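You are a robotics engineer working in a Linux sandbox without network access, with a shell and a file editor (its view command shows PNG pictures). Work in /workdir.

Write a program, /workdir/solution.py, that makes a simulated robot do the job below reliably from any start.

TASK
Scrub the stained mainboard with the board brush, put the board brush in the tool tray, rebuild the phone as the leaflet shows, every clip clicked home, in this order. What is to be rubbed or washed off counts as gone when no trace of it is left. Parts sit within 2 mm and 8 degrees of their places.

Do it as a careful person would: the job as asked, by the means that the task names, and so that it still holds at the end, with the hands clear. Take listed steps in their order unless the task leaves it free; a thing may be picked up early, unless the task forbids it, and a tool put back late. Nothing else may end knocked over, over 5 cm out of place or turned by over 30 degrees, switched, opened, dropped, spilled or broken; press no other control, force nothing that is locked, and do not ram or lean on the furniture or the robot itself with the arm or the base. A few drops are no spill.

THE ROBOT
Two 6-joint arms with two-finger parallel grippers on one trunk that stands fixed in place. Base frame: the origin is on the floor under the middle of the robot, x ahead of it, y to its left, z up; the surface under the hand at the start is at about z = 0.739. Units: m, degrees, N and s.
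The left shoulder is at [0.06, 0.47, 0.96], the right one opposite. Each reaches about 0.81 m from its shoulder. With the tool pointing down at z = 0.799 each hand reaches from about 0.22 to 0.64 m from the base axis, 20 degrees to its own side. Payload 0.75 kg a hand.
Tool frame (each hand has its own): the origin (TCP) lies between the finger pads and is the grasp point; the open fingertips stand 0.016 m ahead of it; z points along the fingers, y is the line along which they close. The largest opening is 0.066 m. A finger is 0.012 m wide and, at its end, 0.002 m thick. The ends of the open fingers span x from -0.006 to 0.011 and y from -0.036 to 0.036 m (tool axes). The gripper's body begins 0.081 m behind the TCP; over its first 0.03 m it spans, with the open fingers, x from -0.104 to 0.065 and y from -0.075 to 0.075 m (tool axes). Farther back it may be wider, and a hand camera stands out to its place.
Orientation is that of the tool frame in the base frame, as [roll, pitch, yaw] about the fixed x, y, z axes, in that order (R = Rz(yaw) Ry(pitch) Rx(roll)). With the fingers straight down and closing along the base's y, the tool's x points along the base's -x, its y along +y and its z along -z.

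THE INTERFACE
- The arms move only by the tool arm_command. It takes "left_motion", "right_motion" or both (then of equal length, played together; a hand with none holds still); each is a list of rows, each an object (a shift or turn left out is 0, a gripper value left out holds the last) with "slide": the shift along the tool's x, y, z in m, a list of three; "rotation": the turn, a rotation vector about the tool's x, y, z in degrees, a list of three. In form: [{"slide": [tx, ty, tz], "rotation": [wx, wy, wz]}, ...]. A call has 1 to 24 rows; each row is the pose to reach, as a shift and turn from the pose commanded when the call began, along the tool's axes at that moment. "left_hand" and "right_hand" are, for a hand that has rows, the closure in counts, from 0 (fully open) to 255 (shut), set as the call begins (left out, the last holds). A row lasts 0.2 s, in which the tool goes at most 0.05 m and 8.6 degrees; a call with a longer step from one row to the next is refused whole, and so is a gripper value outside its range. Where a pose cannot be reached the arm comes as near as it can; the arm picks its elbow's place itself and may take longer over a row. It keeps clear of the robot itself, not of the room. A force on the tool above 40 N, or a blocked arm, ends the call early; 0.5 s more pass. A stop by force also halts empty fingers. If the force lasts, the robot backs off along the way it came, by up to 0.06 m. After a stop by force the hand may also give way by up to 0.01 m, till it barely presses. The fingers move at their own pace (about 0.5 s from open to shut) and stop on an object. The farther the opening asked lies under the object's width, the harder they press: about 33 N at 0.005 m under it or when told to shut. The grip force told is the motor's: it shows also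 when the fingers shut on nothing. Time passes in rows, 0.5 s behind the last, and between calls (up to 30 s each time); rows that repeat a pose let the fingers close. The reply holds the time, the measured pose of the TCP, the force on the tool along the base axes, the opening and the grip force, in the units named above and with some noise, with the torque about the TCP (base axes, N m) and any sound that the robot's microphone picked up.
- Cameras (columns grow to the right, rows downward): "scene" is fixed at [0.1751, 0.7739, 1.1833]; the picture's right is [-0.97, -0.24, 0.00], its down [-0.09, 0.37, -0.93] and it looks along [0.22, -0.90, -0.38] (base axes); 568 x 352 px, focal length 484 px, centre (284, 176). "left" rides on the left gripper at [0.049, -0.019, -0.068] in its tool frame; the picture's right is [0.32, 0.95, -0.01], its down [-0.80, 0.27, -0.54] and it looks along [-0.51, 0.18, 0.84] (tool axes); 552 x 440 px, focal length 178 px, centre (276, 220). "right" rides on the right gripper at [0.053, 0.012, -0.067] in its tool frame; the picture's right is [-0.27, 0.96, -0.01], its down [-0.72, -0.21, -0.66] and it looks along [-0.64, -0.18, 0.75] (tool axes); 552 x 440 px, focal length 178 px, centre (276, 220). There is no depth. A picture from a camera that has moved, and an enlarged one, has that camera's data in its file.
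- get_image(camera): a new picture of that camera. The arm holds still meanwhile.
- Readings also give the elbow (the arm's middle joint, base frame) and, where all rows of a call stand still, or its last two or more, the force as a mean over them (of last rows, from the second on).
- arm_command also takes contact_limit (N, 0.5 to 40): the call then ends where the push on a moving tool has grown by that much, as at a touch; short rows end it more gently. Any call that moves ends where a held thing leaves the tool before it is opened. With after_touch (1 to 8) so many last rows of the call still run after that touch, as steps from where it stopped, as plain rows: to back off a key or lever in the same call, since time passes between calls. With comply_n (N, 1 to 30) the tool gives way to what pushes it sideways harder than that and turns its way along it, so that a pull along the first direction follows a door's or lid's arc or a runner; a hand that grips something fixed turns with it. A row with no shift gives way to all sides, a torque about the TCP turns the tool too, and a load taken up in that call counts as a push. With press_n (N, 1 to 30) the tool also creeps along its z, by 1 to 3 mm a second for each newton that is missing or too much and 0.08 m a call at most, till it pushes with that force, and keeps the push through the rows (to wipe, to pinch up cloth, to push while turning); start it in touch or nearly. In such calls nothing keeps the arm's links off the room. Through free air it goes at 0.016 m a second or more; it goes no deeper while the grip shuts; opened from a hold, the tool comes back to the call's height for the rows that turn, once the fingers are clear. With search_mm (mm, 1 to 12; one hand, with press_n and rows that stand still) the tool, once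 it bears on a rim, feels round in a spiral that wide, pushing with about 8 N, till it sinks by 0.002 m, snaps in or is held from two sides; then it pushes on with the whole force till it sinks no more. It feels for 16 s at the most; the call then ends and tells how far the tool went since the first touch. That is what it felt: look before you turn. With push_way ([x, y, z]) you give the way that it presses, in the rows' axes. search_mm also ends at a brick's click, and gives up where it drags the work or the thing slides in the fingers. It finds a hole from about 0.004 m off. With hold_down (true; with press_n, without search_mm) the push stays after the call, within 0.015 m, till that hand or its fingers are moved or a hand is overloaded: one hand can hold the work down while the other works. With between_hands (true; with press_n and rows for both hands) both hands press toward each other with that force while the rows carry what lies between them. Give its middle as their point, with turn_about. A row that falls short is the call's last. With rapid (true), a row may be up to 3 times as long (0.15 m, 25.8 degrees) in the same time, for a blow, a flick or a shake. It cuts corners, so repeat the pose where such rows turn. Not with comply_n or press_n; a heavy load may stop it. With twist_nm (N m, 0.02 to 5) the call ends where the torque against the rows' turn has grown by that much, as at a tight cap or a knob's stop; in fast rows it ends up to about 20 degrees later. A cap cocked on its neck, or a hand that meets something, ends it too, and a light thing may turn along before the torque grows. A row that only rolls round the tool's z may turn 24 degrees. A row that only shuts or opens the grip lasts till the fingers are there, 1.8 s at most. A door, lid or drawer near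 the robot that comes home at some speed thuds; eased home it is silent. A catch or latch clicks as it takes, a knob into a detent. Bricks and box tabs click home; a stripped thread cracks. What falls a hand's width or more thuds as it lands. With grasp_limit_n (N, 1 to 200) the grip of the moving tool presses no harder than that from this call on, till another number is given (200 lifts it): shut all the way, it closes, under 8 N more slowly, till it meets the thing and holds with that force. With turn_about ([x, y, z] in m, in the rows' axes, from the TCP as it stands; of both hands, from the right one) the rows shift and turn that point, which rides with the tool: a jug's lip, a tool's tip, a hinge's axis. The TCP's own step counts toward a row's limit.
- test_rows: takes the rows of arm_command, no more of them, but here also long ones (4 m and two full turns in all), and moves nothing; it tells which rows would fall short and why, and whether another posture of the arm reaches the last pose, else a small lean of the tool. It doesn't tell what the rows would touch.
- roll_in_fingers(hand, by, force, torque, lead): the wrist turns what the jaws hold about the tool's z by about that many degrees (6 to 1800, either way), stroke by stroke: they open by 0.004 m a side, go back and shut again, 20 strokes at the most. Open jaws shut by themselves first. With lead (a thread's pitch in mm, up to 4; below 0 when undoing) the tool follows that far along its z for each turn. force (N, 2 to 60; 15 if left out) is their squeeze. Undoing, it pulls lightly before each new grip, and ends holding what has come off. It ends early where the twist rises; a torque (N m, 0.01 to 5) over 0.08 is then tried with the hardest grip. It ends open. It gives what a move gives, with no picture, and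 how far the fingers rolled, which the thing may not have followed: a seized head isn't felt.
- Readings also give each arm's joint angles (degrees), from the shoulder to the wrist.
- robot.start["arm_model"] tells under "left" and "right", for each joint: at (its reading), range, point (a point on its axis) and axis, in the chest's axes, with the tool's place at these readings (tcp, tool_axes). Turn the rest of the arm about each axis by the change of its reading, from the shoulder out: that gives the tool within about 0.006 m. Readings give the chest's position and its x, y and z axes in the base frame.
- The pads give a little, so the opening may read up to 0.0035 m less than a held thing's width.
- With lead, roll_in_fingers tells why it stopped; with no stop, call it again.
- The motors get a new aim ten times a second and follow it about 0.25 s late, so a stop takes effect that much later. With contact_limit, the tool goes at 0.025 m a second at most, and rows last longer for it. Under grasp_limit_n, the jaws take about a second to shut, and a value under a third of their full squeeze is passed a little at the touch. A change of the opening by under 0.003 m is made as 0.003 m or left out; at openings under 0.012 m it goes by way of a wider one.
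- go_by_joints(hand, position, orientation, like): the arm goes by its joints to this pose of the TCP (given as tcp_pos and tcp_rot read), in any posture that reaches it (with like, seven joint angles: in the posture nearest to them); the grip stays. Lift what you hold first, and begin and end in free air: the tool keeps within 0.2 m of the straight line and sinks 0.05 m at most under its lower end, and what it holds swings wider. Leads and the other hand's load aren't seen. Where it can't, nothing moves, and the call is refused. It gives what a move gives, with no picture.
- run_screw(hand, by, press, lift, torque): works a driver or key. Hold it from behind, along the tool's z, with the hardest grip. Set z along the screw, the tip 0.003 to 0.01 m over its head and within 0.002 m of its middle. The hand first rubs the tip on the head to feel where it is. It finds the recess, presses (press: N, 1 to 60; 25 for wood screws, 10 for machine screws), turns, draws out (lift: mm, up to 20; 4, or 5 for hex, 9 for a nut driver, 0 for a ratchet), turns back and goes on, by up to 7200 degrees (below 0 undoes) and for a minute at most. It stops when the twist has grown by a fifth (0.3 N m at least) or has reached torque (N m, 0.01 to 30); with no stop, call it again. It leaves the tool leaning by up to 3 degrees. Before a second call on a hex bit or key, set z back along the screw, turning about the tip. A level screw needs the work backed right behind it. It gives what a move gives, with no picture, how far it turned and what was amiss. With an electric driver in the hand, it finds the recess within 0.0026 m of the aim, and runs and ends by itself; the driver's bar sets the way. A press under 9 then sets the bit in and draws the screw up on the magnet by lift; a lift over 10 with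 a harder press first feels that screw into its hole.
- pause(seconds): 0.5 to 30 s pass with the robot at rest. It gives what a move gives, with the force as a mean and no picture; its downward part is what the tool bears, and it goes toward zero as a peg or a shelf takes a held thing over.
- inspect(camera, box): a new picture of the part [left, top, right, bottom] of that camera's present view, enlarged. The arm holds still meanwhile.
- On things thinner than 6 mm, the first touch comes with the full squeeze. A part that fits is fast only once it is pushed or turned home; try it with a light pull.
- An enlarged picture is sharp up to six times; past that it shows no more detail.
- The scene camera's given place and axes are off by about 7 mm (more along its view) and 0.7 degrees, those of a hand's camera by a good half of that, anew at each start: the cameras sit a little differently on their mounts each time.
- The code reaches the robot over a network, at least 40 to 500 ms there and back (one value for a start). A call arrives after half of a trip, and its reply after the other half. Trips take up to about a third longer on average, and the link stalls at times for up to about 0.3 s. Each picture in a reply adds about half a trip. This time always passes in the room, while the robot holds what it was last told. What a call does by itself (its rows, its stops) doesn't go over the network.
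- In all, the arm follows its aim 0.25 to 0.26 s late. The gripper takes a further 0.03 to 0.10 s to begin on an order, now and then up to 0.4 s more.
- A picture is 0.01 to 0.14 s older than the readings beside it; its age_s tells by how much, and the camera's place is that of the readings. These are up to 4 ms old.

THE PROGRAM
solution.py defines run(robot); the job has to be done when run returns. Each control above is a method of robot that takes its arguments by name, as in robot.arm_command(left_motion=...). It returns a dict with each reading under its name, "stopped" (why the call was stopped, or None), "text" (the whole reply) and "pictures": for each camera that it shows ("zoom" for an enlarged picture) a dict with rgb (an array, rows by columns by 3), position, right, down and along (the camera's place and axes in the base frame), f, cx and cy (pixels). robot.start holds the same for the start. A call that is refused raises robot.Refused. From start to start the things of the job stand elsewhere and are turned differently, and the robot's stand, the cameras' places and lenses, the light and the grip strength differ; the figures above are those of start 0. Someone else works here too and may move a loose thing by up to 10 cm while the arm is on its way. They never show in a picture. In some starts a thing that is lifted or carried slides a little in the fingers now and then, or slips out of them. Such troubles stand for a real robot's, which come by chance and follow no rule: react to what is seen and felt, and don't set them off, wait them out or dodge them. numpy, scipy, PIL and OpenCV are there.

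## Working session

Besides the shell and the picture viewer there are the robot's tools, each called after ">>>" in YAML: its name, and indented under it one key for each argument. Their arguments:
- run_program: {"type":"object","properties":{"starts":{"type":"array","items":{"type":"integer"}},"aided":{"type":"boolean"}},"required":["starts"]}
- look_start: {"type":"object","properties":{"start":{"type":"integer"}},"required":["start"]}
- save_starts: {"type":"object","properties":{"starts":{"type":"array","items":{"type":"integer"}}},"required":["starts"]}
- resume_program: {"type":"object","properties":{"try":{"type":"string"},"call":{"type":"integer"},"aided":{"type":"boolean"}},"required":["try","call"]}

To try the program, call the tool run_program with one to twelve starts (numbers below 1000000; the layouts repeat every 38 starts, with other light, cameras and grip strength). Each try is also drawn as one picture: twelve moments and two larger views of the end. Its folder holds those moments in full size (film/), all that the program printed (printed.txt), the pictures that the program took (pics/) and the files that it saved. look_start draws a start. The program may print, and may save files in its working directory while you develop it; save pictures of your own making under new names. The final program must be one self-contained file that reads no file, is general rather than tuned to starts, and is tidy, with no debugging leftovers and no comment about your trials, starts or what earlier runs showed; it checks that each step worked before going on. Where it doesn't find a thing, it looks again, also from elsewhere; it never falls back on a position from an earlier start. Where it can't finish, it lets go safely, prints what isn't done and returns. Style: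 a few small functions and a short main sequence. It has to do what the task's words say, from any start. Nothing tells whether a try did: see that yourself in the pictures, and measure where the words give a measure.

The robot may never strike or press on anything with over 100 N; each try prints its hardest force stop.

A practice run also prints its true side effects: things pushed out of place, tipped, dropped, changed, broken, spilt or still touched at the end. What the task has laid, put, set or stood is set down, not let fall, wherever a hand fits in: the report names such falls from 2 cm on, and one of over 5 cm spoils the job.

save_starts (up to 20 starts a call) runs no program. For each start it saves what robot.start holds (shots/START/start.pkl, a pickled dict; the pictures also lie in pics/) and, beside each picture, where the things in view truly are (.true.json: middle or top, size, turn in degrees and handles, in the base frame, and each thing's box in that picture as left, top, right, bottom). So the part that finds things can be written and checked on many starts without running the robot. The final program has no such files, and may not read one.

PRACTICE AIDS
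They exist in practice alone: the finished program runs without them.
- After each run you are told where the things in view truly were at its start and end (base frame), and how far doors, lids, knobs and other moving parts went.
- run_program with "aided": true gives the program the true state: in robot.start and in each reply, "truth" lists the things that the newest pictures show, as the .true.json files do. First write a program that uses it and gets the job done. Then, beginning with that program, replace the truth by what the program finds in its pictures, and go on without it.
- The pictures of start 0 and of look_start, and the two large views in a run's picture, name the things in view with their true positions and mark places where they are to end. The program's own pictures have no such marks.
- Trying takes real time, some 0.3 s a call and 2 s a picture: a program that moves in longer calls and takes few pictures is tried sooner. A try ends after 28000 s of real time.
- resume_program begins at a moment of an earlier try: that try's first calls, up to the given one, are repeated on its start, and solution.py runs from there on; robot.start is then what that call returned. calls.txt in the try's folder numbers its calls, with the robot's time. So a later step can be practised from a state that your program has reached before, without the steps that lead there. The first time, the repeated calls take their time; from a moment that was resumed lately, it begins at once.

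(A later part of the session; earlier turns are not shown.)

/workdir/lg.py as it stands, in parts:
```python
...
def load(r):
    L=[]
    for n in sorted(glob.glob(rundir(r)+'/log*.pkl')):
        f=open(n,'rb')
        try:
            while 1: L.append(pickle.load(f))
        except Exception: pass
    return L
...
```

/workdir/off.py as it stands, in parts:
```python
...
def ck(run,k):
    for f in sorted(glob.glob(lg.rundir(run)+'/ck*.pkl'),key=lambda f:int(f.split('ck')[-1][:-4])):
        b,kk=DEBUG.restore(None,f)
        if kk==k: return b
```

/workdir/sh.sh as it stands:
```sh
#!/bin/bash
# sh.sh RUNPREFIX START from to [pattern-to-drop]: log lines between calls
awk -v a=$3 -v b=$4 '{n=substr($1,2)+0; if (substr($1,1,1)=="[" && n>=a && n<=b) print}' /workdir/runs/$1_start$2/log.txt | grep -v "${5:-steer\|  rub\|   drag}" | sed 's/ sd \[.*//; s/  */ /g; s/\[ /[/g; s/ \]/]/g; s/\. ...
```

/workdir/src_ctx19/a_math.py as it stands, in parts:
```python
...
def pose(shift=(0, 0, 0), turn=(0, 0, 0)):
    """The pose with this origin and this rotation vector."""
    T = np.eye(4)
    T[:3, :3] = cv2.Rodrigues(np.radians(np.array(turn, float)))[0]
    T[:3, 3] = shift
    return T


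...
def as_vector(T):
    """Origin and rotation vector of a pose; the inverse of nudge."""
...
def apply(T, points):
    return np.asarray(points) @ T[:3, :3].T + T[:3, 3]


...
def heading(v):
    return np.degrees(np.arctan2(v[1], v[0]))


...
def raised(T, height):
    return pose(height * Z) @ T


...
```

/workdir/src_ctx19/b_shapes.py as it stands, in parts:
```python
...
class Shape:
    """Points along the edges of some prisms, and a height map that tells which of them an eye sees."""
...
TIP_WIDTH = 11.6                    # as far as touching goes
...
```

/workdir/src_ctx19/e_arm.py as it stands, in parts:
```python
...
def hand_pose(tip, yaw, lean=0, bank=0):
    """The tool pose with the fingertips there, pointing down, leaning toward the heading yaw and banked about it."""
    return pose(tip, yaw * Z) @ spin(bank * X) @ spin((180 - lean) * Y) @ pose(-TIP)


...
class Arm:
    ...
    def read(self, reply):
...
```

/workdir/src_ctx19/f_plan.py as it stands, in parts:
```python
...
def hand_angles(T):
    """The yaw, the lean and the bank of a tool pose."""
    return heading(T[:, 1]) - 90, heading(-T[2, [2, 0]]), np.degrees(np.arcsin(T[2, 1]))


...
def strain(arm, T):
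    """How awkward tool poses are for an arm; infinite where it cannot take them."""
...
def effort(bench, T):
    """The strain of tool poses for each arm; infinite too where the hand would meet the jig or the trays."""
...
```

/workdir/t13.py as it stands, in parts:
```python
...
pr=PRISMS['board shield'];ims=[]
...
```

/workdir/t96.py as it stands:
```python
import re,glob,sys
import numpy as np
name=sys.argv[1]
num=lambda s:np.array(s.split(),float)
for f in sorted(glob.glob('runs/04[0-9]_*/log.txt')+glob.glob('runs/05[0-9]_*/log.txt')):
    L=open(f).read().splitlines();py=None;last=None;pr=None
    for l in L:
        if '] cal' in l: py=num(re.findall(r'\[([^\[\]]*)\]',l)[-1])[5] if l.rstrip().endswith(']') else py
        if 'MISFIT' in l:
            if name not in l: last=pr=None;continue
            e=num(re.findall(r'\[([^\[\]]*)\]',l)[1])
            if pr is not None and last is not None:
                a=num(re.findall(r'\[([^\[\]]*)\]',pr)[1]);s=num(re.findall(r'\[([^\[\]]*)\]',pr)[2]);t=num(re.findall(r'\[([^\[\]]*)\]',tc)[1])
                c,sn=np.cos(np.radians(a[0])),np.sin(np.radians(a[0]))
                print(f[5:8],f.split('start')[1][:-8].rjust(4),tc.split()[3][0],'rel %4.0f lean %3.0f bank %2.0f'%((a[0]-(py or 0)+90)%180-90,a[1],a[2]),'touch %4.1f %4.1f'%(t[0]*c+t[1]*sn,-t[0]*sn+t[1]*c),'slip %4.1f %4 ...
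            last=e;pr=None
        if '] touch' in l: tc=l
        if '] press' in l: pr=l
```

```bash
cd /workdir && grep -h -m2 -A1 "\] cal" runs/048_start392/log.txt | cut -c1-300; sed -i 's/a\[1\],a\[2\])/a[1],a[-1]*(len(a)>2))/' t96.py; timeout 60 python3 t96.py bezel | sort -k5,5n | cut -c1-120 | sed 's/  */ /g; s/ bank -\?0//'
```

```text
[52 62s] cal [-0.55 -0.11  0.69 -2.18  0.44 -1.77 -0.05 -0.02 -0.03  1.02 -0.34 -0.19 -2.03  2.82 -4.53  0.12  0.27  0.16] 739.3813464852581 [574.75 -50.89 759.38   0.     0.01 -83.16]
[59 74s]   fit 13 pic 28 l fingers held q 0.79 s 1.5 [ 1.91 -2.51  2.38  0.12  0.11  0.11] sd [3.99 2.88 4.6  0.35 0.35 0.35]
--
[94 115s] cal [ 1.26  1.29 -1.46 -3.52 -1.22  0.49 -0.35 -0.15 -0.14 -0.15 -4.31  0.14  1.36  2.97 -0.21 -0.32  0.25 -0.01] 736.7419689675324 [575.09 -46.58 756.75  -0.     0.01 -83.24]
[188 192s] CHECKPOINT 0 stained mainboard cpu 23
040 81 r rel -90 lean 24 touch -0.3 0.2 slip 1.1 0.2 -1.2 yaw 0.5> 0.1 33
040 81 r rel -90 lean 24 touch -0.5 0.3 slip 0.8 0.1 -0.9 yaw 0.1> 0.2 31
040 81 r rel -90 lean 25 touch 0.5 0.2 slip 0.6 -0.0 -1.4 yaw -0.3>-0.2 33
040 81 r rel -90 lean 25 touch 0.6 1.1 slip 0.8 -0.0 -1.3 yaw -0.8>-0.6 33
040 81 r rel -90 lean 25 touch 1.6 0.5 slip 0.5 -0.1 -1.2 yaw -0.0> 0.5 31
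040 81 r rel -90 lean 25 touch 1.6 0.7 slip 0.9 0.3 -1.1 yaw -0.2>-0.1 32
040 81 r rel -90 lean 25 touch -0.3 0.1 slip 0.4 0.1 -1.1 yaw -0.5>-0.4 30
040 81 r rel -90 lean 25 touch -0.3 0.2 slip 0.6 0.3 -1.0 yaw 0.0>-0.2 32
040 81 r rel -90 lean 25 touch -0.3 -0.4 slip 0.4 0.2 -1.0 yaw -0.0>-0.0 33
040 81 r rel -90 lean 25 touch -0.4 0.6 slip 0.6 0.1 -1.1 yaw -0.3>-0.5 31
040 81 r rel -90 lean 25 touch -0.6 0.1 slip 0.4 -0.0 -1.1 yaw 0.6> 0.1 33
040 81 r rel -90 lean 25 touch -0.7 0.0 slip 0.9 0.2 -0.9 yaw -0.2>-0.2 32
040 81 r rel -90 lean 25 touch -1.2 -0.2 slip 0.7 -0.0 -0.7 yaw 0.1> 0.4 32
040 81 r rel -90 lean 26 touch 0.2 0.2 slip 0.9 -0.0 -1.1 yaw -0.0> 0.1 31
040 81 r rel -90 lean 26 touch 0.2 0.4 slip 0.5 -0.1 -1.1 yaw 0.1> 0.0 32
040 81 r rel -90 lean 26 touch -0.6 0.9 slip 0.2 -0.2 -1.0 yaw 0.2> 0.1 37
043 158 l rel -90 lean 12 touch -2.7 0.2 slip 0.3 -0.3 -1.2 yaw 0.2> 2.8 32
043 159 r rel -90 lean 20 touch -1.3 -0.3 slip 0.2 0.2 -1.9 yaw -0.1>-0.1 25C
043 161 r rel -90 lean 26 touch -1.3 0.1 slip -0.0 -0.1 -1.9 yaw 0.3> 0.2 25C
046 281 l rel -90 lean 30 touch 0.9 -0.7 slip 0.3 0.3 -1.6 yaw -0.5> 2.2 26C
047 304 r rel -90 lean 12 touch 0.3 -0.6 slip -0.4 -0.4 -1.8 yaw -0.0>-3.7 28C
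047 324 r rel -90 lean 20 touch 0.0 -0.1 slip -0.1 0.2 -2.1 yaw -0.2>-0.1 24C
048 384 l rel -90 lean 30 touch -0.8 0.6 slip 0.1 -0.2 -2.4 yaw -0.1> 0.5 28C
048 410 l rel -90 lean 12 bank -1 touch -0.3 0.2 slip -0.4 0.2 -1.2 yaw 0.6> 0.7 22C
048 416 l rel -90 lean 12 touch -0.2 0.5 slip -0.1 0.3 -1.6 yaw 0.3> 0.3 21C
040 76 r rel -89 lean 12 touch -0.0 -0.8 slip -0.1 -0.1 -2.2 yaw 0.2> 0.2 28C
043 167 l rel -89 lean 29 touch -0.9 0.0 slip 0.1 0.3 -1.8 yaw 0.9> 0.9 22C
044 198 l rel -89 lean 16 touch -0.1 -0.3 slip 0.0 -0.1 -1.9 yaw 0.1> 0.6 22C
048 402 r rel -89 lean 12 touch 0.1 0.5 slip 0.4 -0.2 -2.2 yaw -0.2>-0.2 27C
040 86 r rel -45 lean 26 touch -0.7 0.0 slip -0.5 -0.1 -1.6 yaw -0.1>-10.8 20C
047 325 r rel -2 lean 46 touch 0.4 -0.2 slip -0.8 1.3 -2.5 yaw -1.4>-1.3 29C
040 79 r rel -1 lean 35 touch 0.8 0.3 slip -0.1 -0.7 -1.5 yaw -0.1>-1.7 25C
044 193 r rel -1 lean 30 touch 2.1 -0.0 slip -0.2 -0.3 -1.6 yaw -0.2> 0.1 29C
046 276 l rel -1 lean 25 touch -0.5 -0.2 slip -0.1 0.1 -1.6 yaw -0.4>-0.6 24C
046 279 r rel -1 lean 16 touch -0.3 -0.0 slip -0.1 -0.4 -1.6 yaw -0.2>-0.3 29C
043 178 r rel -0 lean 11 touch -0.9 0.4 slip -0.1 -0.3 -1.6 yaw 0.0>-0.4 27C
043 181 r rel 0 lean 41 touch 2.9 -0.2 slip 0.0 -0.1 -2.1 yaw 0.2> 3.0 26C
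044 219 r rel 0 lean 40 touch 1.9 -1.7 slip 0.0 -0.3 -1.9 yaw 0.1>-2.2 20C
046 267 l rel 0 lean 31 touch 0.3 1.0 slip -0.7 0.0 -1.6 yaw -0.2> 0.0 24C
046 295 r rel 0 lean 40 touch 1.9 -0.6 slip 0.1 -0.5 -1.8 yaw -0.4> 3.7 28C
047 314 l rel 0 lean 25 touch 0.1 -0.2 slip 0.0 0.0 -2.3 yaw -0.1>-0.1 26C
047 325 r rel -0 lean 46 touch 1.1 -1.4 slip -1.4 -0.5 -2.0 yaw 0.1>-1.4 30
047 330 r rel -0 lean 12 touch -1.3 0.7 slip -0.4 0.4 -1.7 yaw -0.1> 0.1 22C
048 381 l rel 0 lean 30 touch -0.2 0.6 slip 0.0 0.2 -1.9 yaw 0.1> 0.2 20C
048 413 l rel -0 lean 16 bank 1 touch -1.1 -0.0 slip -0.3 -0.1 -1.0 yaw 0.4> 0.7 24C
046 269 r rel 1 lean 35 touch 0.4 -0.7 slip 0.0 -0.3 -1.7 yaw 0.1> 0.1 26C
047 333 r rel 1 lean 39 touch 1.3 0.1 slip -0.2 -0.7 -2.2 yaw -0.2> 5.0 28C
048 383 r rel 1 lean 35 touch 0.3 1.0 slip -0.4 -0.5 -2.0 yaw -0.2> 1.8 27C
043 160 l rel 2 lean 22 touch 0.1 -0.1 slip -0.7 0.1 -1.7 yaw 1.9> 2.0 23C
040 89 r rel 14 lean 12 touch -0.9 -0.0 slip -0.1 -0.1 -1.7 yaw -0.2>-0.4 28C
048 392 l rel 44 lean 40 bank 1 touch 1.5 0.2 slip -0.2 -0.1 -2.2 yaw 0.1>10.4 31C
046 278 l rel 45 lean 40 bank 1 touch 0.7 0.5 slip 0.1 0.1 -1.6 yaw 1.1> 6.3 19C
040 87 l rel 46 lean 20 touch -0.9 -0.6 slip -0.1 0.6 -1.3 yaw 1.8>23.4 21C
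041 150 l rel 59 lean 12 touch 0.1 -0.3 slip 0.0 0.0 -1.9 yaw -0.8>-1.7 24C
040 80 l rel 72 lean 30 touch 0.8 0.2 slip 0.7 -0.6 -1.4 yaw -3.1>-2.8 31
041 129 l rel 74 lean 30 touch -0.1 -0.2 slip 0.2 0.1 -1.6 yaw -0.1> 2.9 21C
040 80 l rel 75 lean 29 touch 3.2 -0.0 slip 0.7 -0.4 -1.9 yaw 0.3>-6.5 33
040 80 l rel 75 lean 30 touch 0.1 0.1 slip 0.6 -0.3 -1.4 yaw -0.2>-2.1 34
040 80 l rel 75 lean 30 touch 0.6 0.2 slip 0.2 -0.6 -1.3 yaw -0.1>-4.2 32
040 80 l rel 75 lean 30 touch 0.8 0.4 slip 0.4 -0.2 -1.1 yaw -0.2>-0.0 32
040 80 l rel 75 lean 31 touch 1.7 -0.2 slip 0.8 -0.5 -1.7 yaw -0.1> 0.1 32
043 158 l rel 87 lean 12 touch -1.6 2.5 slip 0.4 -0.3 -1.3 yaw -2.8>-2.3 32
040 81 r rel 89 lean 23 touch 1.1 1.1 slip 1.5 -0.1 -1.0 yaw -0.1>-0.0 35
040 81 r rel 89 lean 24 touch 0.6 0.1 slip 0.8 0.3 -1.3 yaw -0.4>-0.3 37
040 81 r rel 89 lean 24 touch -0.4 0.4 slip 0.5 0.1 -0.8 yaw -0.2>-0.6 32
040 81 r rel 89 lean 25 touch 0.4 0.1 slip 0.9 0.2 -1.1 yaw -0.0> 0.3 32
040 81 r rel 89 lean 25 touch 0.4 0.1 slip 0.9 0.3 -1.2 yaw -0.2>-0.4 33
040 81 r rel 89 lean 25 touch 0.6 1.1 slip 0.6 -0.0 -1.0 yaw -0.5>-0.5 33
040 81 r rel 89 lean 25 touch -0.1 -0.3 slip 0.7 0.2 -1.1 yaw -0.6>-0.8 33
040 81 r rel 89 lean 25 touch -0.4 0.5 slip 1.4 0.3 -1.0 yaw -0.8>-0.7 32
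040 81 r rel 89 lean 25 touch -1.2 -0.0 slip 1.2 -0.1 -1.0 yaw -1.3> 0.6 31
043 158 l rel 89 lean 12 bank -1 touch -1.6 0.6 slip 0.1 -0.1 -1.7 yaw 0.0>-4.8 32
043 180 l rel 89 lean 35 touch 1.5 -1.2 slip 0.3 0.1 -2.0 yaw 0.6>-3.0 20C
048 385 r rel 89 lean 25 touch 1.2 -0.2 slip 0.4 -0.1 -2.0 yaw 0.1>-1.6 24C
048 387 r rel 89 lean 20 touch -0.4 0.1 slip 0.3 -0.3 -2.0 yaw -0.2>-0.3 23C
043 154 r rel 90 lean -12 touch 0.2 0.3 slip 0.2 -0.3 -1.5 yaw -0.4>-0.3 22C
046 283 l rel 90 lean 25 bank -1 touch 0.1 -1.3 slip -0.5 0.3 -1.9 yaw 0.2>-0.0 27C
048 395 l rel 90 lean 31 touch -0.0 -0.9 slip -0.1 0.3 -1.8 yaw -0.1> 0.4 29C
```

```bash
cd /workdir; timeout 60 python3 t96.py "board sh" | grep "C$" | sort -k5,5n | sed 's/  */ /g; s/ bank -\?0//; s/ slip.* yaw/ yaw/'
```

```text
040 76 r rel -90 lean 12 touch -0.5 0.2 yaw -0.4> 0.3 24C
040 81 r rel -90 lean 20 touch 0.6 0.9 yaw 0.7>-1.5 20C
047 304 r rel -90 lean 12 touch -0.2 0.2 yaw 0.6> 0.6 27C
048 383 l rel -90 lean 35 bank 1 touch -0.4 1.2 yaw 0.9> 0.8 22C
048 385 r rel -89 lean 17 bank 1 touch -0.8 0.1 yaw 1.0> 2.6 22C
043 154 r rel -88 lean -12 touch -0.4 -0.6 yaw 1.3> 1.2 20C
048 402 r rel -75 lean 12 touch -0.5 0.5 yaw -0.2> 0.1 22C
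047 316 r rel -63 lean 40 touch 2.2 0.9 yaw -2.5>-3.8 27C
048 381 r rel -62 lean 19 touch -0.2 0.3 yaw -1.3>-1.0 27C
040 77 r rel -61 lean 20 touch -0.3 0.0 yaw -0.6>-0.4 21C
047 316 r rel -61 lean 40 touch 2.7 -0.4 yaw 0.1>-7.7 28C
041 128 r rel -60 lean 25 bank -1 touch 0.0 -1.2 yaw -0.4>-1.8 22C
043 161 r rel -60 lean 16 touch -0.7 1.0 yaw 0.1> 0.2 24C
043 164 r rel -60 lean 35 touch 0.8 1.2 yaw -0.4>-2.5 20C
046 267 r rel -60 lean 20 touch -1.6 0.3 yaw 0.7> 1.1 24C
040 90 r rel -59 lean 25 touch 0.8 -0.6 yaw 0.0>-1.1 28C
046 278 r rel -59 lean 40 bank 1 touch 2.7 1.1 yaw 0.4> 2.6 23C
048 392 r rel -49 lean 35 touch 1.9 -1.0 yaw -3.8>-4.4 25C
046 276 r rel -46 lean 20 touch -1.1 0.4 yaw -0.9>-0.5 22C
047 314 r rel -46 lean 20 touch 0.9 -0.1 yaw -0.8>-0.7 21C
040 86 r rel -45 lean 20 touch -0.9 -1.1 yaw 0.4> 0.3 26C
043 159 r rel -45 lean 13 touch -0.6 -0.1 yaw -0.4>-0.2 28C
043 178 r rel -45 lean -12 touch -0.1 1.0 yaw -0.4>-0.3 22C
047 330 r rel -45 lean -12 touch -0.8 0.0 yaw -0.2>-0.3 28C
048 387 r rel -45 lean 10 touch 1.6 0.1 yaw 0.2> 0.5 22C
040 87 r rel -43 lean 25 touch -0.6 -0.4 yaw 2.1> 2.3 27C
040 97 r rel -41 lean 25 touch 0.1 -0.3 yaw 4.0> 2.9 22C
044 219 r rel -12 lean 36 touch 2.4 0.5 yaw 3.0> 3.4 23C
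047 333 r rel -3 lean 35 touch 1.4 -0.9 yaw -2.4> 0.3 26C
044 193 r rel -1 lean 30 touch -0.4 -0.0 yaw -0.2>-0.4 21C
040 79 r rel 0 lean 31 touch 0.1 -0.0 yaw 0.7>-0.2 28C
043 181 r rel 0 lean 35 touch 1.2 0.3 yaw 0.0>-0.4 22C
046 269 r rel -0 lean 30 bank 1 touch 0.5 -0.0 yaw -0.6> 0.3 21C
046 295 r rel 0 lean 35 touch 3.1 -0.5 yaw 0.5> 3.8 19C
040 89 r rel 14 lean 12 touch -1.5 0.4 yaw -0.4>-0.7 21C
046 279 r rel 14 lean 12 touch -0.4 1.1 yaw -0.5>-0.4 21C
047 337 l rel 31 lean 16 touch -0.3 0.2 yaw 0.8> 1.3 24C
048 413 l rel 31 lean 16 touch -0.6 -0.4 yaw 1.0> 0.8 28C
043 160 l rel 44 lean 12 bank -1 touch -0.5 0.7 yaw -0.7>-1.0 22C
043 158 l rel 45 lean 12 touch 0.4 0.4 yaw 0.0> 0.0 28C
044 198 l rel 45 lean 12 touch -1.1 -0.1 yaw 0.1> 0.2 29C
048 410 l rel 45 lean 12 touch -1.5 0.1 yaw 0.3> 0.3 25C
041 150 l rel 59 lean 12 touch -1.3 -0.3 yaw -0.1>-1.2 26C
040 112 l rel 60 lean 12 touch 0.5 -0.6 yaw 0.3>-2.0 25C
041 135 l rel 60 lean 36 touch 2.7 -0.4 yaw -0.3>-8.7 23C
043 180 l rel 60 lean 26 bank -1 touch 0.3 0.6 yaw 0.3>-1.1 25C
047 325 l rel 60 lean 35 touch 2.4 -1.6 yaw -0.2>-3.7 29C
048 416 l rel 60 lean 12 touch -1.1 0.2 yaw 0.3> 0.5 18C
041 131 l rel 61 lean 21 bank -1 touch 0.5 -0.4 yaw 0.7> 0.3 28C
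046 283 l rel 62 lean 20 touch 1.8 0.6 yaw 0.3> 0.6 28C
041 118 l rel 75 lean 25 bank -1 touch 0.8 -0.2 yaw -0.0>-0.4 22C
041 129 l rel 75 lean 25 touch -0.5 -0.3 yaw 0.0>-0.0 21C
043 167 l rel 75 lean 25 bank -1 touch -0.0 -0.6 yaw -0.1>-2.8 23C
047 308 l rel 75 lean 26 touch 0.1 -0.5 yaw 0.4> 1.2 23C
047 324 r rel 75 lean 13 touch -1.6 -1.0 yaw 0.0> 0.1 29C
048 384 l rel 75 lean 26 touch 1.9 -0.6 yaw 0.2>-0.2 24C
040 80 l rel 76 lean 25 touch 0.4 -0.7 yaw 0.6>-0.3 28C
040 96 r rel 76 lean 16 touch -0.3 0.3 yaw 0.6> 0.6 23C
046 281 l rel 76 lean 25 touch 0.2 -0.4 yaw 1.3> 1.7 21C
048 395 l rel 76 lean 26 bank 1 touch -0.4 0.4 yaw 0.3> 1.7 27C
047 309 r rel 87 lean 21 touch 2.1 -0.0 yaw -3.4>-3.0 22C
041 119 r rel 89 lean 20 bank -1 touch 0.6 -0.1 yaw -0.6>-2.6 26C
```

```bash
cd /workdir && grep -n -A8 "def move" src/z_debug.py | cut -c1-200; cat lg.py | head -30 | cut -c1-160; ls runs/047_start316 | sed 's/[0-9]\+/N/g' | sort | uniq -c; grep -n "press\|MISFIT.*shield" runs/047_start316/log.txt | tail -12 | cut -c1-170
```

```text
111:    def move(c, arm):
112-        r = arm.reply
113-        c.keep('move', c.calls, arm.side, arm.command, arm.q, arm.force, arm.tool, r['time_s'], r[arm.side + '_moment'], arm.opening, arm.squeeze); c.time = r['time_s']
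114-        extra = [l for l in r['text'].split('\n') if not re.match(r'(time_s|left_|right_|chest|stops so far|left joints allow|right joints allow)', l) and l.strip()]
115-        if r['stopped'] or extra: c.say('  TEXT', extra)
116-
117-    @classmethod
118-    def steer(c, arm, attempt, miss, n):
119-        if attempt == 0: c.trail = []
"""python3 lg.py RUN fits a b | pics a b | pic list"""
import sys,pickle,glob,cv2,numpy as np
from mont import mont
def rundir(r): return sorted(glob.glob('/workdir/runs/'+(r if '_' in r else '%03d_*'%int(r))))[0]
def load(r):
    L=[]
    for n in sorted(glob.glob(rundir(r)+'/log*.pkl')):
        f=open(n,'rb')
        try:
            while 1: L.append(pickle.load(f))
        except Exception: pass
    return L
def ids(a):
    o=[]
    for s in a.split(','):
        p=list(map(int,s.split('-')));o+=range(p[0],p[-1]+1)
    return o
if __name__=='__main__':
    L=load(sys.argv[1]);I=ids(sys.argv[3]);sc=float(sys.argv[4]) if len(sys.argv)>4 else 1
    if sys.argv[2]=='fits':
        ims=[cv2.imdecode(l[10],1) for l in L if l[0]=='fit' and l[1] in I];out=mont(ims,min(len(ims),int(1600/300/sc)),sc)
    else:
        P=[l for l in L if l[0]=='pic' and l[1] in I];out=mont([np.uint8(255*(cv2.imdecode(l[5],1)/255)**.8) for l in P],min(len(P),int(1700/552/sc)),sc,[l[1] f
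    cv2.imwrite('/workdir/v/a.png',out)
      1 calls.txt
      2 changeN.png
     16 ckN.pkl
      1 film
      1 film.png
      1 log.txt
      4 logN.pkl
      1 pics
      1 printed.txt
     58 roomN.png
      1 solution.py
713:[2942 5264s] press [36. 20. -0.] [ 0.26  0.04 -1.63] 7:-1.3/9C 12:-1.6/16C
771:[3132 5577s] MISFIT 408 board shield q 0.82 c 0.00 [ 0.5 -0.2  1.3  0.2  0.2  0.1] [-42.3   0.2   7.    0. ] tilt 0
777:[3149 5610s] press [36. 40. -0.] [ 0.05  0.55 -1.92] 7:-0.4/12 12:-0.7/19 17:-1.6/22C 22:-1.9/28C
782:[3163 5635s] MISFIT 414 board shield q 0.77 c 0.00 [ 0.1 -0.2  1.4  0.5 -0.  -7.7] [-42.4  -0.8   7.   -8. ] tilt 0
793:[3203 5703s] MISFIT 420 board shield q 0.79 c 0.00 [ 0.2  0.4  1.4  0.5  0.5 -6.9] [-42.3   0.2   7.   -7. ] tilt 0
802:[3233 5759s] MISFIT 426 board shield q 0.83 c 0.00 [ 0.4 -0.   1.3 -0.   0.6 -2.5] [-42.4  -0.8   7.   -3. ] tilt 0
808:[3251 5791s] press [34. 40. -0.] [ 0.36  0.44 -2.41] 7:-0.4/15 12:-1.1/20 17:-2.1/22C 22:-2.4/27C
812:[3265 5816s] MISFIT 432 board shield q 0.82 c 0.00 [ 0.1 -0.1  0.3  0.3 -0.1 -3.8] [-42.3   0.2   6.   -4. ] tilt 0
881:[3502 6226s] press [45. 34. -0.] [ 0.17  0.   -2.24] 7:-0.8/12 12:-2.0/17C 17:-2.2/22C
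932:[3673 6498s] press [35. 30.  0.] [ 0.28  0.25 -1.45] 7:-0.3/10 12:-0.6/17 17:-1.0/22 22:-1.2/27 27:-1.4/33
941:[3709 6562s] press [35. 30.  0.] [ 0.48  0.35 -1.46] 7:-0.5/12 12:-0.8/17 17:-1.1/22 22:-1.4/26 27:-1.5/32
951:[3747 6627s] press [35. 31.  1.] [ 0.18  0.44 -1.32] 7:-0.2/13 12:-0.5/17 17:-1.2/23C 22:-1.3/27C
```

```bash
cd /workdir && cat > t97.py <<'E'
import re,glob,sys,os
from off import *
num=lambda s:np.array(s.split(),float)
for f in sorted(glob.glob('runs/04[1-9]_*/log.txt')):
    if not glob.glob(f[:-7]+'log*.pkl'): continue
    L=open(f).read().splitlines();last=None;pr=None;todo=[]
    for l in L:
        if 'MISFIT' in l:
            if 'bezel' not in l and 'shield' not in l: last=pr=None;continue
            e=num(re.findall(r'\[([^\[\]]*)\]',l)[1])
            if pr is not None and last is not None and abs(e[5]-last[5])>2.1:
                todo.append((int(tc[1:].split()[0]),int(pr[1:].split()[0]),e[5]-last[5],'bezel' in l))
            last=e;pr=None
        if '] touch' in l: tc=l
        if '] press' in l: pr=l
    if not todo: continue
    M={m[1]:m for m in lg.load(f.split('/')[1]) if m[0]=='move'}
    for a,b,tw,bz in todo:
        T0=M[a][6]
        print(f[5:8],f.split('start')[1][:-8],'bz' if bz else 'sh','twist %.1f'%tw,'lean %.0f'%hand_angles(T0)[1],'open %.1f>%.1f'%(M[a][9],M[b][9]),'q',np.round(M[a][4][2:5]),'yaw',np.round([as_vector(M[k][6]@inv(T0))[5] for k in range(a+1,b+1)],1),'bank %.1f>%.1f'%(hand_angles(T0)[2],hand_angles(M[b][6])[2]))
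E
timeout 200 python3 -u t97.py
```

```text
043 158 bz twist 2.6 lean 12 open 33.2>33.2 q [61. -7. 61.] yaw [-0.   0.  -0.   0.   0.1] bank 0.2>0.2
043 158 bz twist -4.8 lean 12 open 30.0>30.0 q [66. -7. 58.] yaw [-0.  -0.   0.   0.2  0.3] bank -1.1>-1.3
043 167 sh twist -2.7 lean 25 open 17.6>17.6 q [56. -1. 45.] yaw [0.1 0.  0. ] bank -0.9>-0.9
043 180 bz twist -3.6 lean 35 open 30.4>30.4 q [ 54. -28.  37.] yaw [0.1 0.2 0.1] bank -0.4>-0.5
043 181 bz twist 2.8 lean 41 open 14.9>14.9 q [53. 16. 27.] yaw [0.  0.2 0.2 0.2] bank -0.2>-0.5
044 219 bz twist -2.3 lean 40 open 14.9>15.2 q [52. 14. 28.] yaw [-0.1  0.2  0.1] bank -0.4>-0.5
046 278 sh twist 3.2 lean 40 open 18.0>17.7 q [ 58. -14.  24.] yaw [-0.1] bank 0.2>0.1
046 278 sh twist 2.2 lean 40 open 18.8>18.8 q [57. -4. 24.] yaw [0.2 0.2 0.2] bank 1.2>0.9
046 278 bz twist 5.2 lean 40 open 22.9>22.9 q [55. -3. 28.] yaw [-0.   0.2  0.3] bank 0.6>0.3
046 281 bz twist 2.7 lean 30 open 30.1>30.1 q [ 53. -14.  43.] yaw [0.  0.1 0.1 0.2] bank 0.2>-0.0
046 295 sh twist 3.3 lean 35 open 15.5>15.5 q [53. 10. 32.] yaw [0.1 0.1] bank 0.1>-0.1
046 295 bz twist 4.1 lean 40 open 14.9>14.9 q [53. 14. 28.] yaw [-0.1  0.1  0.2  0.2] bank -0.0>-0.3
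047 304 bz twist -3.7 lean 12 open 30.4>30.4 q [59.  1. 55.] yaw [-0. -0.  0.  0.] bank -0.4>-0.5
047 316 sh twist -7.8 lean 40 open 18.5>18.5 q [ 56. -10.  25.] yaw [ 0. -0.  0.  0.] bank -0.2>-0.4
047 325 sh twist -3.5 lean 35 open 17.8>17.8 q [52. -5. 35.] yaw [-0.  -0.  -0.1 -0.1] bank -0.1>0.1
047 333 sh twist 2.7 lean 35 open 15.9>15.9 q [54.  6. 32.] yaw [-0.   0.3  0.3  0.3] bank 0.0>-0.3
047 333 bz twist 5.2 lean 39 open 15.7>15.7 q [50. 15. 31.] yaw [0.1 0.1 0.4 0.4] bank 0.3>0.0
048 392 bz twist 10.3 lean 40 open 23.2>21.8 q [55. -1. 27.] yaw [0.1 0.2 0.1 0.2 0.3] bank 0.6>0.3
```

```bash
cd /workdir; cat > t98.py <<'E'
from off import *
for run in('048_start392','048_start384','048_start413'):
    b=ck(run,15);part=b.parts[-1];b.phone.shape=Shape(b.fitted);part.pose=b.phone.pose@part.seats[0]
    point=apply(part.pose,part.button);print(run,np.round(point),round(heading(part.pose[:,0])))
    yaws, leans = np.transpose(list(product(range(0, 360, 15), (12, 16, 20, 25, 30, 35, 40, 45, 50,55))))
    poses = np.array([hand_pose(point, heading(part.pose[:, 0]) + yaw, lean) @ pose([-TIP_WIDTH / 2 * np.sign(lean), 0, 0.2]) for yaw, lean in zip(yaws, leans)])
    e=effort(b,poses);f=np.array([np.minimum(strain(arm, raised(poses, -30)), 20) for arm in b.arms])
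    for a in(0,1):
        o=[]
        for y in range(0,360,15):
            k=np.where(yaws==y)[0];k=k[np.argmin((e+f)[a,k])]
            if np.isfinite(e[a,k]): o.append('%d/%d:%.0f+%.0f'%(y,leans[k],e[a,k],f[a,k]))
        print(a,*o)
E
timeout 100 python3 -u t98.py; W=140 ./sh.sh 048 389 790 1345 "fit \|steer\|TEXT" | head -64
```

```text
048_start392 [590.  14. 767.] -84
0 15/45:2+3 30/40:1+1 45/40:1+1 60/40:1+2 75/50:2+3
1 105/50:2+4 120/45:2+2 135/45:2+2 150/50:3+5
048_start384 [584.  51. 767.] -111
0 30/45:2+3 45/35:1+1 60/30:1+1 75/30:1+1 90/35:1+1 105/35:1+2 120/50:3+20
1 135/55:5+20 150/50:3+20 165/50:4+20
048_start413 [550. 105. 768.] -76
0 0/20:0+0 15/16:0+0 30/16:0+0 45/16:0+0 60/16:0+0 75/16:0+0 90/20:0+0 105/30:1+1 330/30:2+2 345/20:1+1
1
[809] before [0.56 0.33 -3.59 -0.27 0.29 -0.08] low 4.88 [2.4 -2.3 6.6]
[810] SHUT wide 7.7 of 10.8
[813] TROUBLE stopped in row 3 (left hand): the held thing left the tool; the commanded pose is now the measured one
[822] INSPECT 116 wide h54 score 1.64 like 2 [358.8 229.7 6.9] off 5 tilt 2 yaw 104 true [366 230.] 0 14.0
[822] plan wide left direct [-76 -20 0.] [-255 -20 -0.] 10.75 cost 3.6
[842] FEEL wide 5.66 lean -20 left [-5.7 3.7 19.5]
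[865] before [0.4 0.89 -4.76 0.32 0.56 -0.12] low 5.92 [3.3 -1.1 9.3]
[866] SHUT wide 0.0 of 10.8
[866] TROUBLE the fingers missed the wide
[875] INSPECT 121 wide h54 score 1.53 like 2 [358.9 230 6.7] off 1 tilt 5 yaw 13 true [366 230.] 0 13.0
[875] plan wide left direct [-257 20 0.] [-75 20 0.] 10.75 cost 3.4
[900] FEEL wide -0.93 lean 20 left [-1.5 1.3 16.6]
[921] before [1.05 0.02 -0.2 0.86 -0.11 0.04] low 1.06 [3.4 -3.6 -0.5]
[922] SHUT wide 14.1 of 10.8
[922] TROUBLE the fingers missed the wide
[932] INSPECT 126 wide h54 score 1.46 like 2 [360 229.9 7.] off 3 tilt 2 yaw 100 true [367 231.] 0 10.0
[932] plan wide left direct [-260 20 0.] [-75 20 0.] 10.75 cost 3.4
[951] FEEL wide 4.88 lean 19 left [-0.5 0.9 15.4]
[974] before [0.18 -1.19 -4.37 -0.18 0.03 -0.32] low 5.39 [1.5 -0.1 5.4]
[975] SHUT wide 0.0 of 10.8
[975] TROUBLE the fingers missed the wide
[985] INSPECT 131 wide h54 score 1.49 like 2 [360.2 230.2 7.] off 1 tilt 5 yaw -169 true [367 230.] 0 10.0
[985] plan wide left direct [-79 -20 0.] [-255 -20 -0.] 10.75 cost 3.5
[1006] FEEL wide -0.43 lean -21 left [-5.9 4.3 18.9]
[1023] before [-0.47 -0.27 -0.41 -0.05 0.82 -0.13] low 1.58 [-1.9 2 1.2]
[1024] SHUT wide 13.8 of 10.8
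[1024] TROUBLE the fingers missed the wide
[1033] INSPECT 136 wide h54 score 1.45 like 2 [360.5 230.4 7.] off 2 tilt 2 yaw 99 true [368 231.] 0 9.0
[1033] plan wide left direct [-81 20 0.] [-75 20 0.] 10.75 cost 3.6
[1053] FEEL wide -0.47 lean 20 left [-7.2 5.6 16.7]
[1061] before [-0.15 0.47 0.27 -0.04 -0.16 -0.68] low 1.10 [0.7 0.4 2.4]
[1062] SHUT wide 13.6 of 10.8
[1062] TROUBLE the fingers missed the wide
[1071] INSPECT 141 wide h54 score 1.47 like 2 [361.7 230.6 6.6] off 1 tilt 2 yaw -171 true [369 231.] 0 8.0
[1071] plan wide left direct [-261 25 0.] [-75 25 0.] 10.75 cost 3.9
[1094] FEEL wide -0.71 lean 25 left [-1.6 1.9 11.2]
[1102] before [0.42 0.28 0.05 0.33 -0 0.07] low 1.10 [-2.6 2.2 -0.4]
[1103] SHUT wide 13.6 of 10.8
[1103] TROUBLE the fingers missed the wide
[1113] INSPECT 146 wide h54 score 1.46 like 2 [362.6 230.1 6.4] off 3 tilt 2 yaw 8 true [370 231.] 0 8.0
[1113] plan wide left direct [-82 -40 0.] [-165 -40 -0.] 10.75 cost 4.2
[1133] FEEL wide 0.54 lean -41 left [-4.6 5.4 14.2]
[1140] before [-0.59 -0.47 -0.25 -0.09 0.62 0.18] low 1.22 [1.3 -1.7 -0.2]
[1141] SHUT wide 13.4 of 10.8
[1141] TROUBLE the fingers missed the wide
[1150] INSPECT 151 wide h54 score 1.44 like 2 [363.1 230.3 6.5] off 3 tilt 2 yaw 9 true [371 231.] 0 8.0
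[1150] plan wide left direct [9 -20 0.] [-255 -20 -0.] 10.75 cost 4.3
[1169] FEEL wide -0.89 lean -20 left [-5 3.7 13.]
[1176] before [-0.2 0.18 0.31 0.06 0.37 -0.04] low 0.97 [4.5 -3.3 -1.]
[1177] SHUT wide 10.0 of 10.8
[1179] rose 19.9
[1181] load 0.79 0.80
[1194] load 0.74 0.73
[1197] load 0.64 0.75
[1197] hover [0.3 -0.32 4.51 0.16 -0.05 0.08] [5.3 -4.8 -0.4]
[1212] MISFIT 167 wide q 0.64 c 0.00 [0.2 -0.3 1.1 0.6 -0 0.6] [-47.8 22 4 180.] tilt 0
[1234] touch left [0.11 0.35 -0.92] height -1.10
[1236] press [-44 22 -0.] [-0.35 0.47 -1.53] 7:-1.3/12C 12:-1.5/18C
[1238] CHECKPOINT 6 main cpu 172
[1244] INSPECT 170 main h280 score 1.54 like 2 [431 221 6.8] off 11 tilt 3 yaw 154 true [438 226.] 0 -116.0
[1250] INSPECT 171 main h56 score 1.55 like 2 [430.7 224.4 5.8] off 3 tilt 3 yaw -117 true [438 226.] 0 -116.0
[1250] plan main left direct [-117 20 0.] [-75 20 0.] 12.7 cost 2.9
[1269] FEEL main -0.25 lean 20 left [-5.3 1.3 10.5]
[1274] before [0.46 -0.11 0.21 0.26 0.08 -0.16] low 0.95 [-0.7 -1.4 0.2]
```

```bash
cd /workdir && W=150 ./sh.sh 048 389 1274 1345 "steer\|TEXT" | head -30; echo ...; W=140 ./sh.sh 048 389 1990 2400 "fit \|steer\|TEXT" | head -50
```

```text
[1274] before [0.46 -0.11 0.21 0.26 0.08 -0.16] low 0.95 [-0.7 -1.4 0.2]
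[1275] SHUT main 12.2 of 12.7
[1276] fit 176 l main held q 0.67 s 1.3 [-0.49 0.11 0.19 0 1.18 -0.28]
[1277] rose 18.4
[1280] load 0.74 0.79
[1280] fit 177 l main held q 0.74 s 1.3 [-0.55 -0.12 0.39 -0.02 0.68 0.64]
[1284] fit 178 l phone frame q 0.00 s 17.8 [-1.7 -0.56 3.22 -0.07 1.87 0.11]
[1288] fit 179 l phone frame q 0.00 s 17.6 [-1.44 -0.63 3.51 -0.04 1.86 0.16]
[1288] TROUBLE the phone frame is not where it was
[1303] INSPECT 180 main h56 score 1.54 like 2 [368 -28.8 -1.4] off 2 tilt 2 yaw 0 true [377 -28.] 0 0.0
[1303] plan main left direct [0 15 0.] [-75 15 0.] 12.7 cost 2.6
[1311] fit 181 l main q 0.61 s 0.7 [0.58 0.59 0.52 0.21 0.01 0.16]
[1314] fit 182 l main q 0.55 s 0.6 [-0.29 0.45 0.24 0.02 -0.04 -0.15]
[1318] fit 183 l main q 0.48 s 1.4 [0.94 0.64 -1.13 0.04 0.3 0.06]
[1323] FEEL main -0.86 lean 15 left [-3.7 6 13.1]
[1326] fit 184 l main q 0.57 s 1.1 [0.27 0.33 -0.07 0.03 0.22 0.07]
[1327] before [0.5 -0.19 0.04 -0.39 -0.1 0.36] low 1.12 [-0.5 0.7 0.9]
[1328] SHUT main 12.2 of 12.7
[1329] fit 185 l main held q 0.67 s 2.0 [-0.76 0.14 0.01 -0.18 1.36 0.32]
[1330] rose 21.0
[1332] load 0.67 0.68
[1332] fit 186 l main held q 0.67 s 0.9 [-0.38 -0.08 0.25 -0.03 0.65 0.09]
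[1336] fit 187 l phone frame q 0.00 s 15.0 [-1.75 -0.65 2.93 -0.09 2.15 0.09]
[1341] fit 188 l phone frame q 0.00 s 14.4 [-1.17 -0.65 3.27 -0.18 2.03 0.07]
[1341] TROUBLE the phone frame is not where it was
...
[1991] before [-0.81 0.08 0.29 -0.03 0.01 0.17] low 1.30 [-0.4 0.8 -0.6]
[1992] SHUT main 12.2 of 12.7
[1995] rose 18.8
[1997] load 0.53 0.54
[2011] load 0.73 0.73
[2027] load 0.69 0.69
[2027] hover [0.18 -0.93 4.65 -0.65 -0.11 -0.41] [0.2 0.1 -0.5]
[2055] load 0.69 0.70
[2055] hover [1 -1.24 5 -1.12 -0.28 0.13] [4.4 -5.4 -0.9]
[2069] load 0.69 0.70
[2069] hover [0.72 -0.66 5.63 -1.12 -0.28 -0.37] [3.5 -2.9 -1.1]
[2083] MISFIT 299 main q 0.72 c 0.00 [0.2 0.2 -0.4 -0.1 -0.5 -0.4] [-63.6 21.4 10 0.] tilt 3
[2107] touch left [-0.62 1.19 -7.51] height -7.57
[2120] MISFIT 305 main q 0.66 c 0.00 [3.1 -0.1 -6.7 -1.7 -2.8 -0.5] [-62.3 22 4 0.] tilt 0
[2153] touch left [-1.88 0.56 -5.24] height -5.10
[2166] MISFIT 311 main q 0.69 c 0.00 [2.9 -0 -7.5 -0.3 -3.3 -0.2] [-62.3 22 4 0.] tilt 0
[2166] TROUBLE the main is not at its seat
[2177] INSPECT 314 main h56 score 1.02 like 2 [481 8.1 15.7] off 2 tilt 4 yaw 107 true [490 17.] 0 -74.0
[2185] INSPECT 317 main h56 score 1.31 like 4 [481 8.7 17.3] off 1 tilt 3 yaw 107 true [490 17.] 0 -74.0
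[2193] plan main left STOP [-28 25 0.] [-55 25 0.] 17.960512242138307 cost 66.2
[2204] TROUBLE the main is not where it was
[2216] INSPECT 322 main h56 score 1.02 like 2 [481.1 8.1 16.] off 2 tilt 5 yaw 107 true [490 17.] 0 -74.0
[2224] INSPECT 325 main h56 score 1.31 like 4 [481 8.8 17.3] off 2 tilt 3 yaw 107 true [490 17.] 0 -74.0
[2232] plan main left STOP [-208 -25 0.] [71 -25 0.] 17.960512242138307 cost 71.1
[2244] TROUBLE the main is not where it was
[2256] INSPECT 330 main h56 score 1.05 like 2 [481 8.4 16.3] off 6 tilt 5 yaw 107 true [490 17.] 0 -74.0
[2264] INSPECT 333 main h56 score 1.22 like 4 [480.5 8.7 16.2] off 5 tilt 3 yaw -73 true [490 17.] 0 -74.0
[2269] CHANGES [3.9 3.56 2.22 1.34]
[2278] INSPECT 334 main h56 score 0.57 like 2 [608.8 -239.2 22.3] off 15 tilt 168 yaw -88 true [490 17.] 0 -74.0
[2284] INSPECT 335 main h56 score 0.45 like 2 [574 -269.7 13.7] off 15 tilt 159 yaw -88 true [490 17.] 0 -74.0
[2291] INSPECT 336 main h56 score 0.56 like 2 [618.3 -175.5 7.5] off 12 tilt 106 yaw 134 true [490 17.] 0 -74.0
[2307] INSPECT 337 main h280 score 0.36 like 2 [547.4 173.4 7.2] off 11 tilt 158 yaw -87 true [490 17.] 0 -74.0
[2313] INSPECT 338 main h280 score 0.29 like 2 [412.1 97.3 -1.2] off 20 tilt 10 yaw 88 true [490 17.] 0 -74.0
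[2319] INSPECT 339 main h280 score 0.27 like 2 [507.8 103.2 -2.4] off 26 tilt 150 yaw 104 true [490 17.] 0 -74.0
[2335] INSPECT 340 main h280 score 0.76 like 2 [454.8 -113.9 24.4] off 23 tilt 149 yaw 15 true [490 17.] 0 -74.0
[2344] INSPECT 341 main h280 score 0.38 like 2 [409.4 95.9 7.4] off 5 tilt 156 yaw -17 true [490 17.] 0 -74.0
[2353] INSPECT 342 main h280 score 0.81 like 2 [346.6 -127.5 11.2] off 10 tilt 97 yaw -177 true [490 17.] 0 -74.0
[2359] INSPECT 343 main h56 score 0.61 like 2 [344.6 -129.4 12.7] off 9 tilt 94 yaw -164 true [490 17.] 0 -74.0
[2365] INSPECT 344 main h56 score 0.54 like 4 [346 -130.7 15.8] off 10 tilt 104 yaw 168 true [490 17.] 0 -74.0
[2373] INSPECT 347 main h56 score 1.54 like 2 [480.9 14.1 24.6] off 5 tilt 0 yaw 106 true [490 17.] 0 -74.0
[2380] plan main left direct [-74 25 0.] [-74 25 0.] 12.7 cost 15.0
[2392] TROUBLE the phone frame is not where it was
```

```bash
cd /workdir && grep "phone frame \|CHECKP" runs/048_start389/log.txt | grep -v TROUBLE | sed 's/  */ /g; s/\[ /[/g; s/ \]/]/g; s/ [0-9]*s\]/]/; s/pic [0-9]* //; s/phone frame //' | awk '{n=substr($1,2)+0; if ((n>700 && n<1290) || (n>1940&&n<2125) || (n>2380&&n<2400)) print}' | cut -c1-130
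```

```text
[702] fit 98 l q 0.60 s 1.5 [-0.75 0.01 0.23 0. -0.01 0.14] sd [0.74 0.37 0.53 0.07 0.06 0.16]
[711] fit 100 l q 0.60 s 2.5 [-1.34 -0.16 0.39 0.01 -0. -0.03] sd [0.73 0.3 0.46 0.06 0.05 0.16]
[716] fit 102 l q 0.60 s 1.6 [-0.9 -0.15 0.46 0.02 -0.03 0.02] sd [0.72 0.29 0.45 0.06 0.05 0.16]
[722] fit 103 l q 0.63 s 2.3 [-0.7 -0.12 0.29 -0.02 0.14 0.03] sd [0.92 0.61 0.7 0.07 0.07 0.41]
[726] fit 104 l q 0.68 s 2.4 [0.43 -0.05 -0.18 0.03 0.01 -0.16] sd [0.63 0.49 0.65 0.07 0.07 0.07]
[730] fit 105 l q 0.59 s 1.6 [-0.16 0.11 0.88 -0.03 -0.05 -0.02] sd [0.44 0.38 0.72 0.08 0.07 0.07]
[735] fit 107 l q 0.71 s 2.9 [0.56 0.19 0.47 0.03 -0.1 -0.11] sd [0.63 0.35 0.62 0.08 0.07 0.07]
[739] fit 108 l q 0.73 s 3.6 [-0.04 0.07 -1.06 -0.01 0.09 -0.03] sd [0.49 0.34 0.53 0.07 0.06 0.06]
[747] CHECKPOINT 5 wide camera cpu 90
[1185] fit 158 l q 0.72 s 1.6 [-1.44 0.81 0.19 -0.24 0.22 0.31] sd [2.1 2.03 2.02 0.28 0.26 0.51]
[1189] fit 159 l q 0.64 s 0.8 [0.13 -0.14 -0.22 0.01 0.03 -0.03] sd [0.47 0.29 0.79 0.11 0.11 0.07]
[1194] fit 161 l q 0.70 s 1.9 [0.21 -0.44 -0.92 0.08 -0.01 -0.12] sd [0.45 0.4 0.66 0.1 0.09 0.16]
[1197] fit 163 l q 0.71 s 1.2 [0.24 -0.24 -0.46 0.04 -0.02 0.02] sd [0.29 0.33 0.59 0.08 0.07 0.16]
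[1203] fit 164 l q 0.57 s 1.2 [0.55 -0.28 -0.08 -0.01 -0.06 -0.17] sd [0.64 0.61 0.69 0.09 0.08 0.41]
[1208] fit 165 l q 0.73 s 2.2 [0.63 0.08 -0.23 0.1 -0.15 0.03] sd [0.53 0.43 0.65 0.09 0.09 0.07]
[1212] fit 166 l q 0.62 s 2.3 [-0.28 -0.16 -0.02 -0. 0.07 0.12] sd [0.72 0.38 0.7 0.08 0.07 0.07]
[1216] fit 168 l q 0.81 s 3.1 [0.26 0.64 -0.25 0.1 -0.06 -0.13] sd [0.65 0.37 0.57 0.08 0.07 0.07]
[1220] fit 169 l q 0.66 s 1.7 [0.26 0.21 -0.63 0.01 0.03 -0.01] sd [0.47 0.27 0.47 0.06 0.06 0.06]
[1238] CHECKPOINT 6 main camera cpu 172
[1284] fit 178 l q 0.00 s 17.8 [-1.7 -0.56 3.22 -0.07 1.87 0.11] sd [1.12 1.01 0.87 0.14 0.12 0.42]
[1288] fit 179 l q 0.00 s 17.6 [-1.44 -0.63 3.51 -0.04 1.86 0.16] sd [1.13 1.02 0.88 0.14 0.13 0.42]
[1944] fit 277 l q 0.12 s 7.2 [-1.78 -0.77 2.91 -0.09 2.28 0.13] sd [3.3 3.26 2.43 0.39 0.37 1.43]
[1948] fit 278 l q 0.31 s 6.8 [-1.06 -0.53 3.28 -0.13 2.08 0.07] sd [3.32 3.28 2.44 0.39 0.37 1.43]
[2001] fit 286 l q 0.25 s 6.9 [-1.66 -0.82 2.95 -0.07 2.26 0.1] sd [3.42 3.39 2.51 0.4 0.38 1.49]
[2006] fit 287 l q 0.43 s 6.5 [-1.31 -0.7 3.29 -0.17 2.07 0.05] sd [3.45 3.4 2.53 0.41 0.38 1.49]
[2011] fit 289 l q 0.55 s 3.6 [-1.22 0.74 0.77 0.08 0.11 0.29] sd [0.86 0.39 0.61 0.09 0.08 0.16]
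[2027] fit 291 l q 0.55 s 5.1 [-1.62 0.4 0.67 0.12 0.09 0.64] sd [0.8 0.28 0.46 0.07 0.06 0.16]
[2055] fit 293 l q 0.55 s 4.0 [-1.28 -0.6 0.71 -0.09 0.14 0.15] sd [0.78 0.3 0.44 0.06 0.06 0.16]
[2069] fit 295 l q 0.56 s 3.6 [-1.19 -0.27 0.6 -0.04 0.08 0.41] sd [0.76 0.27 0.42 0.06 0.06 0.16]
[2075] fit 296 l q 0.42 s 6.5 [0.86 -1.58 0.78 -0.17 0.34 -0.44] sd [0.96 0.63 0.71 0.07 0.09 0.41]
[2079] fit 297 l q 0.00 s 8.1 [0.23 -1.17 -2.48 -0.18 0.08 -0.46] sd [0.65 0.45 0.64 0.08 0.07 0.08]
[2083] fit 298 l q 0.56 s 4.0 [0.3 0.65 0.33 0.14 0.02 -0.27] sd [0.66 0.49 0.79 0.09 0.09 0.09]
[2087] fit 300 l q 0.76 s 3.8 [-0.23 0.06 -0.34 -0.01 0. -0.25] sd [0.66 0.37 0.63 0.09 0.08 0.07]
[2092] fit 301 l q 0.20 s 5.3 [-0.26 0.83 1.39 0.09 -0. 0.] sd [0.55 0.28 0.5 0.07 0.06 0.06]
[2112] fit 302 l q 0.15 s 6.9 [2.73 0.34 -4.58 0.07 -0.13 -0.56] sd [0.75 0.68 0.77 0.09 0.08 0.41]
[2116] fit 303 l q 0.00 s 7.9 [1.78 -1.54 -5.01 -0.05 -0.04 -0.55] sd [0.9 0.77 0.72 0.1 0.09 0.41]
[2120] fit 304 l q 0.00 s 11.9 [-0.32 0.24 -2.06 0.18 -0.85 -0.46] sd [1.1 0.79 0.85 0.1 0.1 0.41]
[2124] fit 306 l q 0.00 s 26.0 [2.31 0.51 -3.4 0.22 -2.32 -0.75] sd [1.02 0.85 0.75 0.11 0.11 0.41]
[2392] fit 348 l q 0.00 s 10.8 [2.58 1.01 -2.91 0.1 -2.33 0.69] sd [2.2 2.12 1.84 0.3 0.26 0.35]
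```

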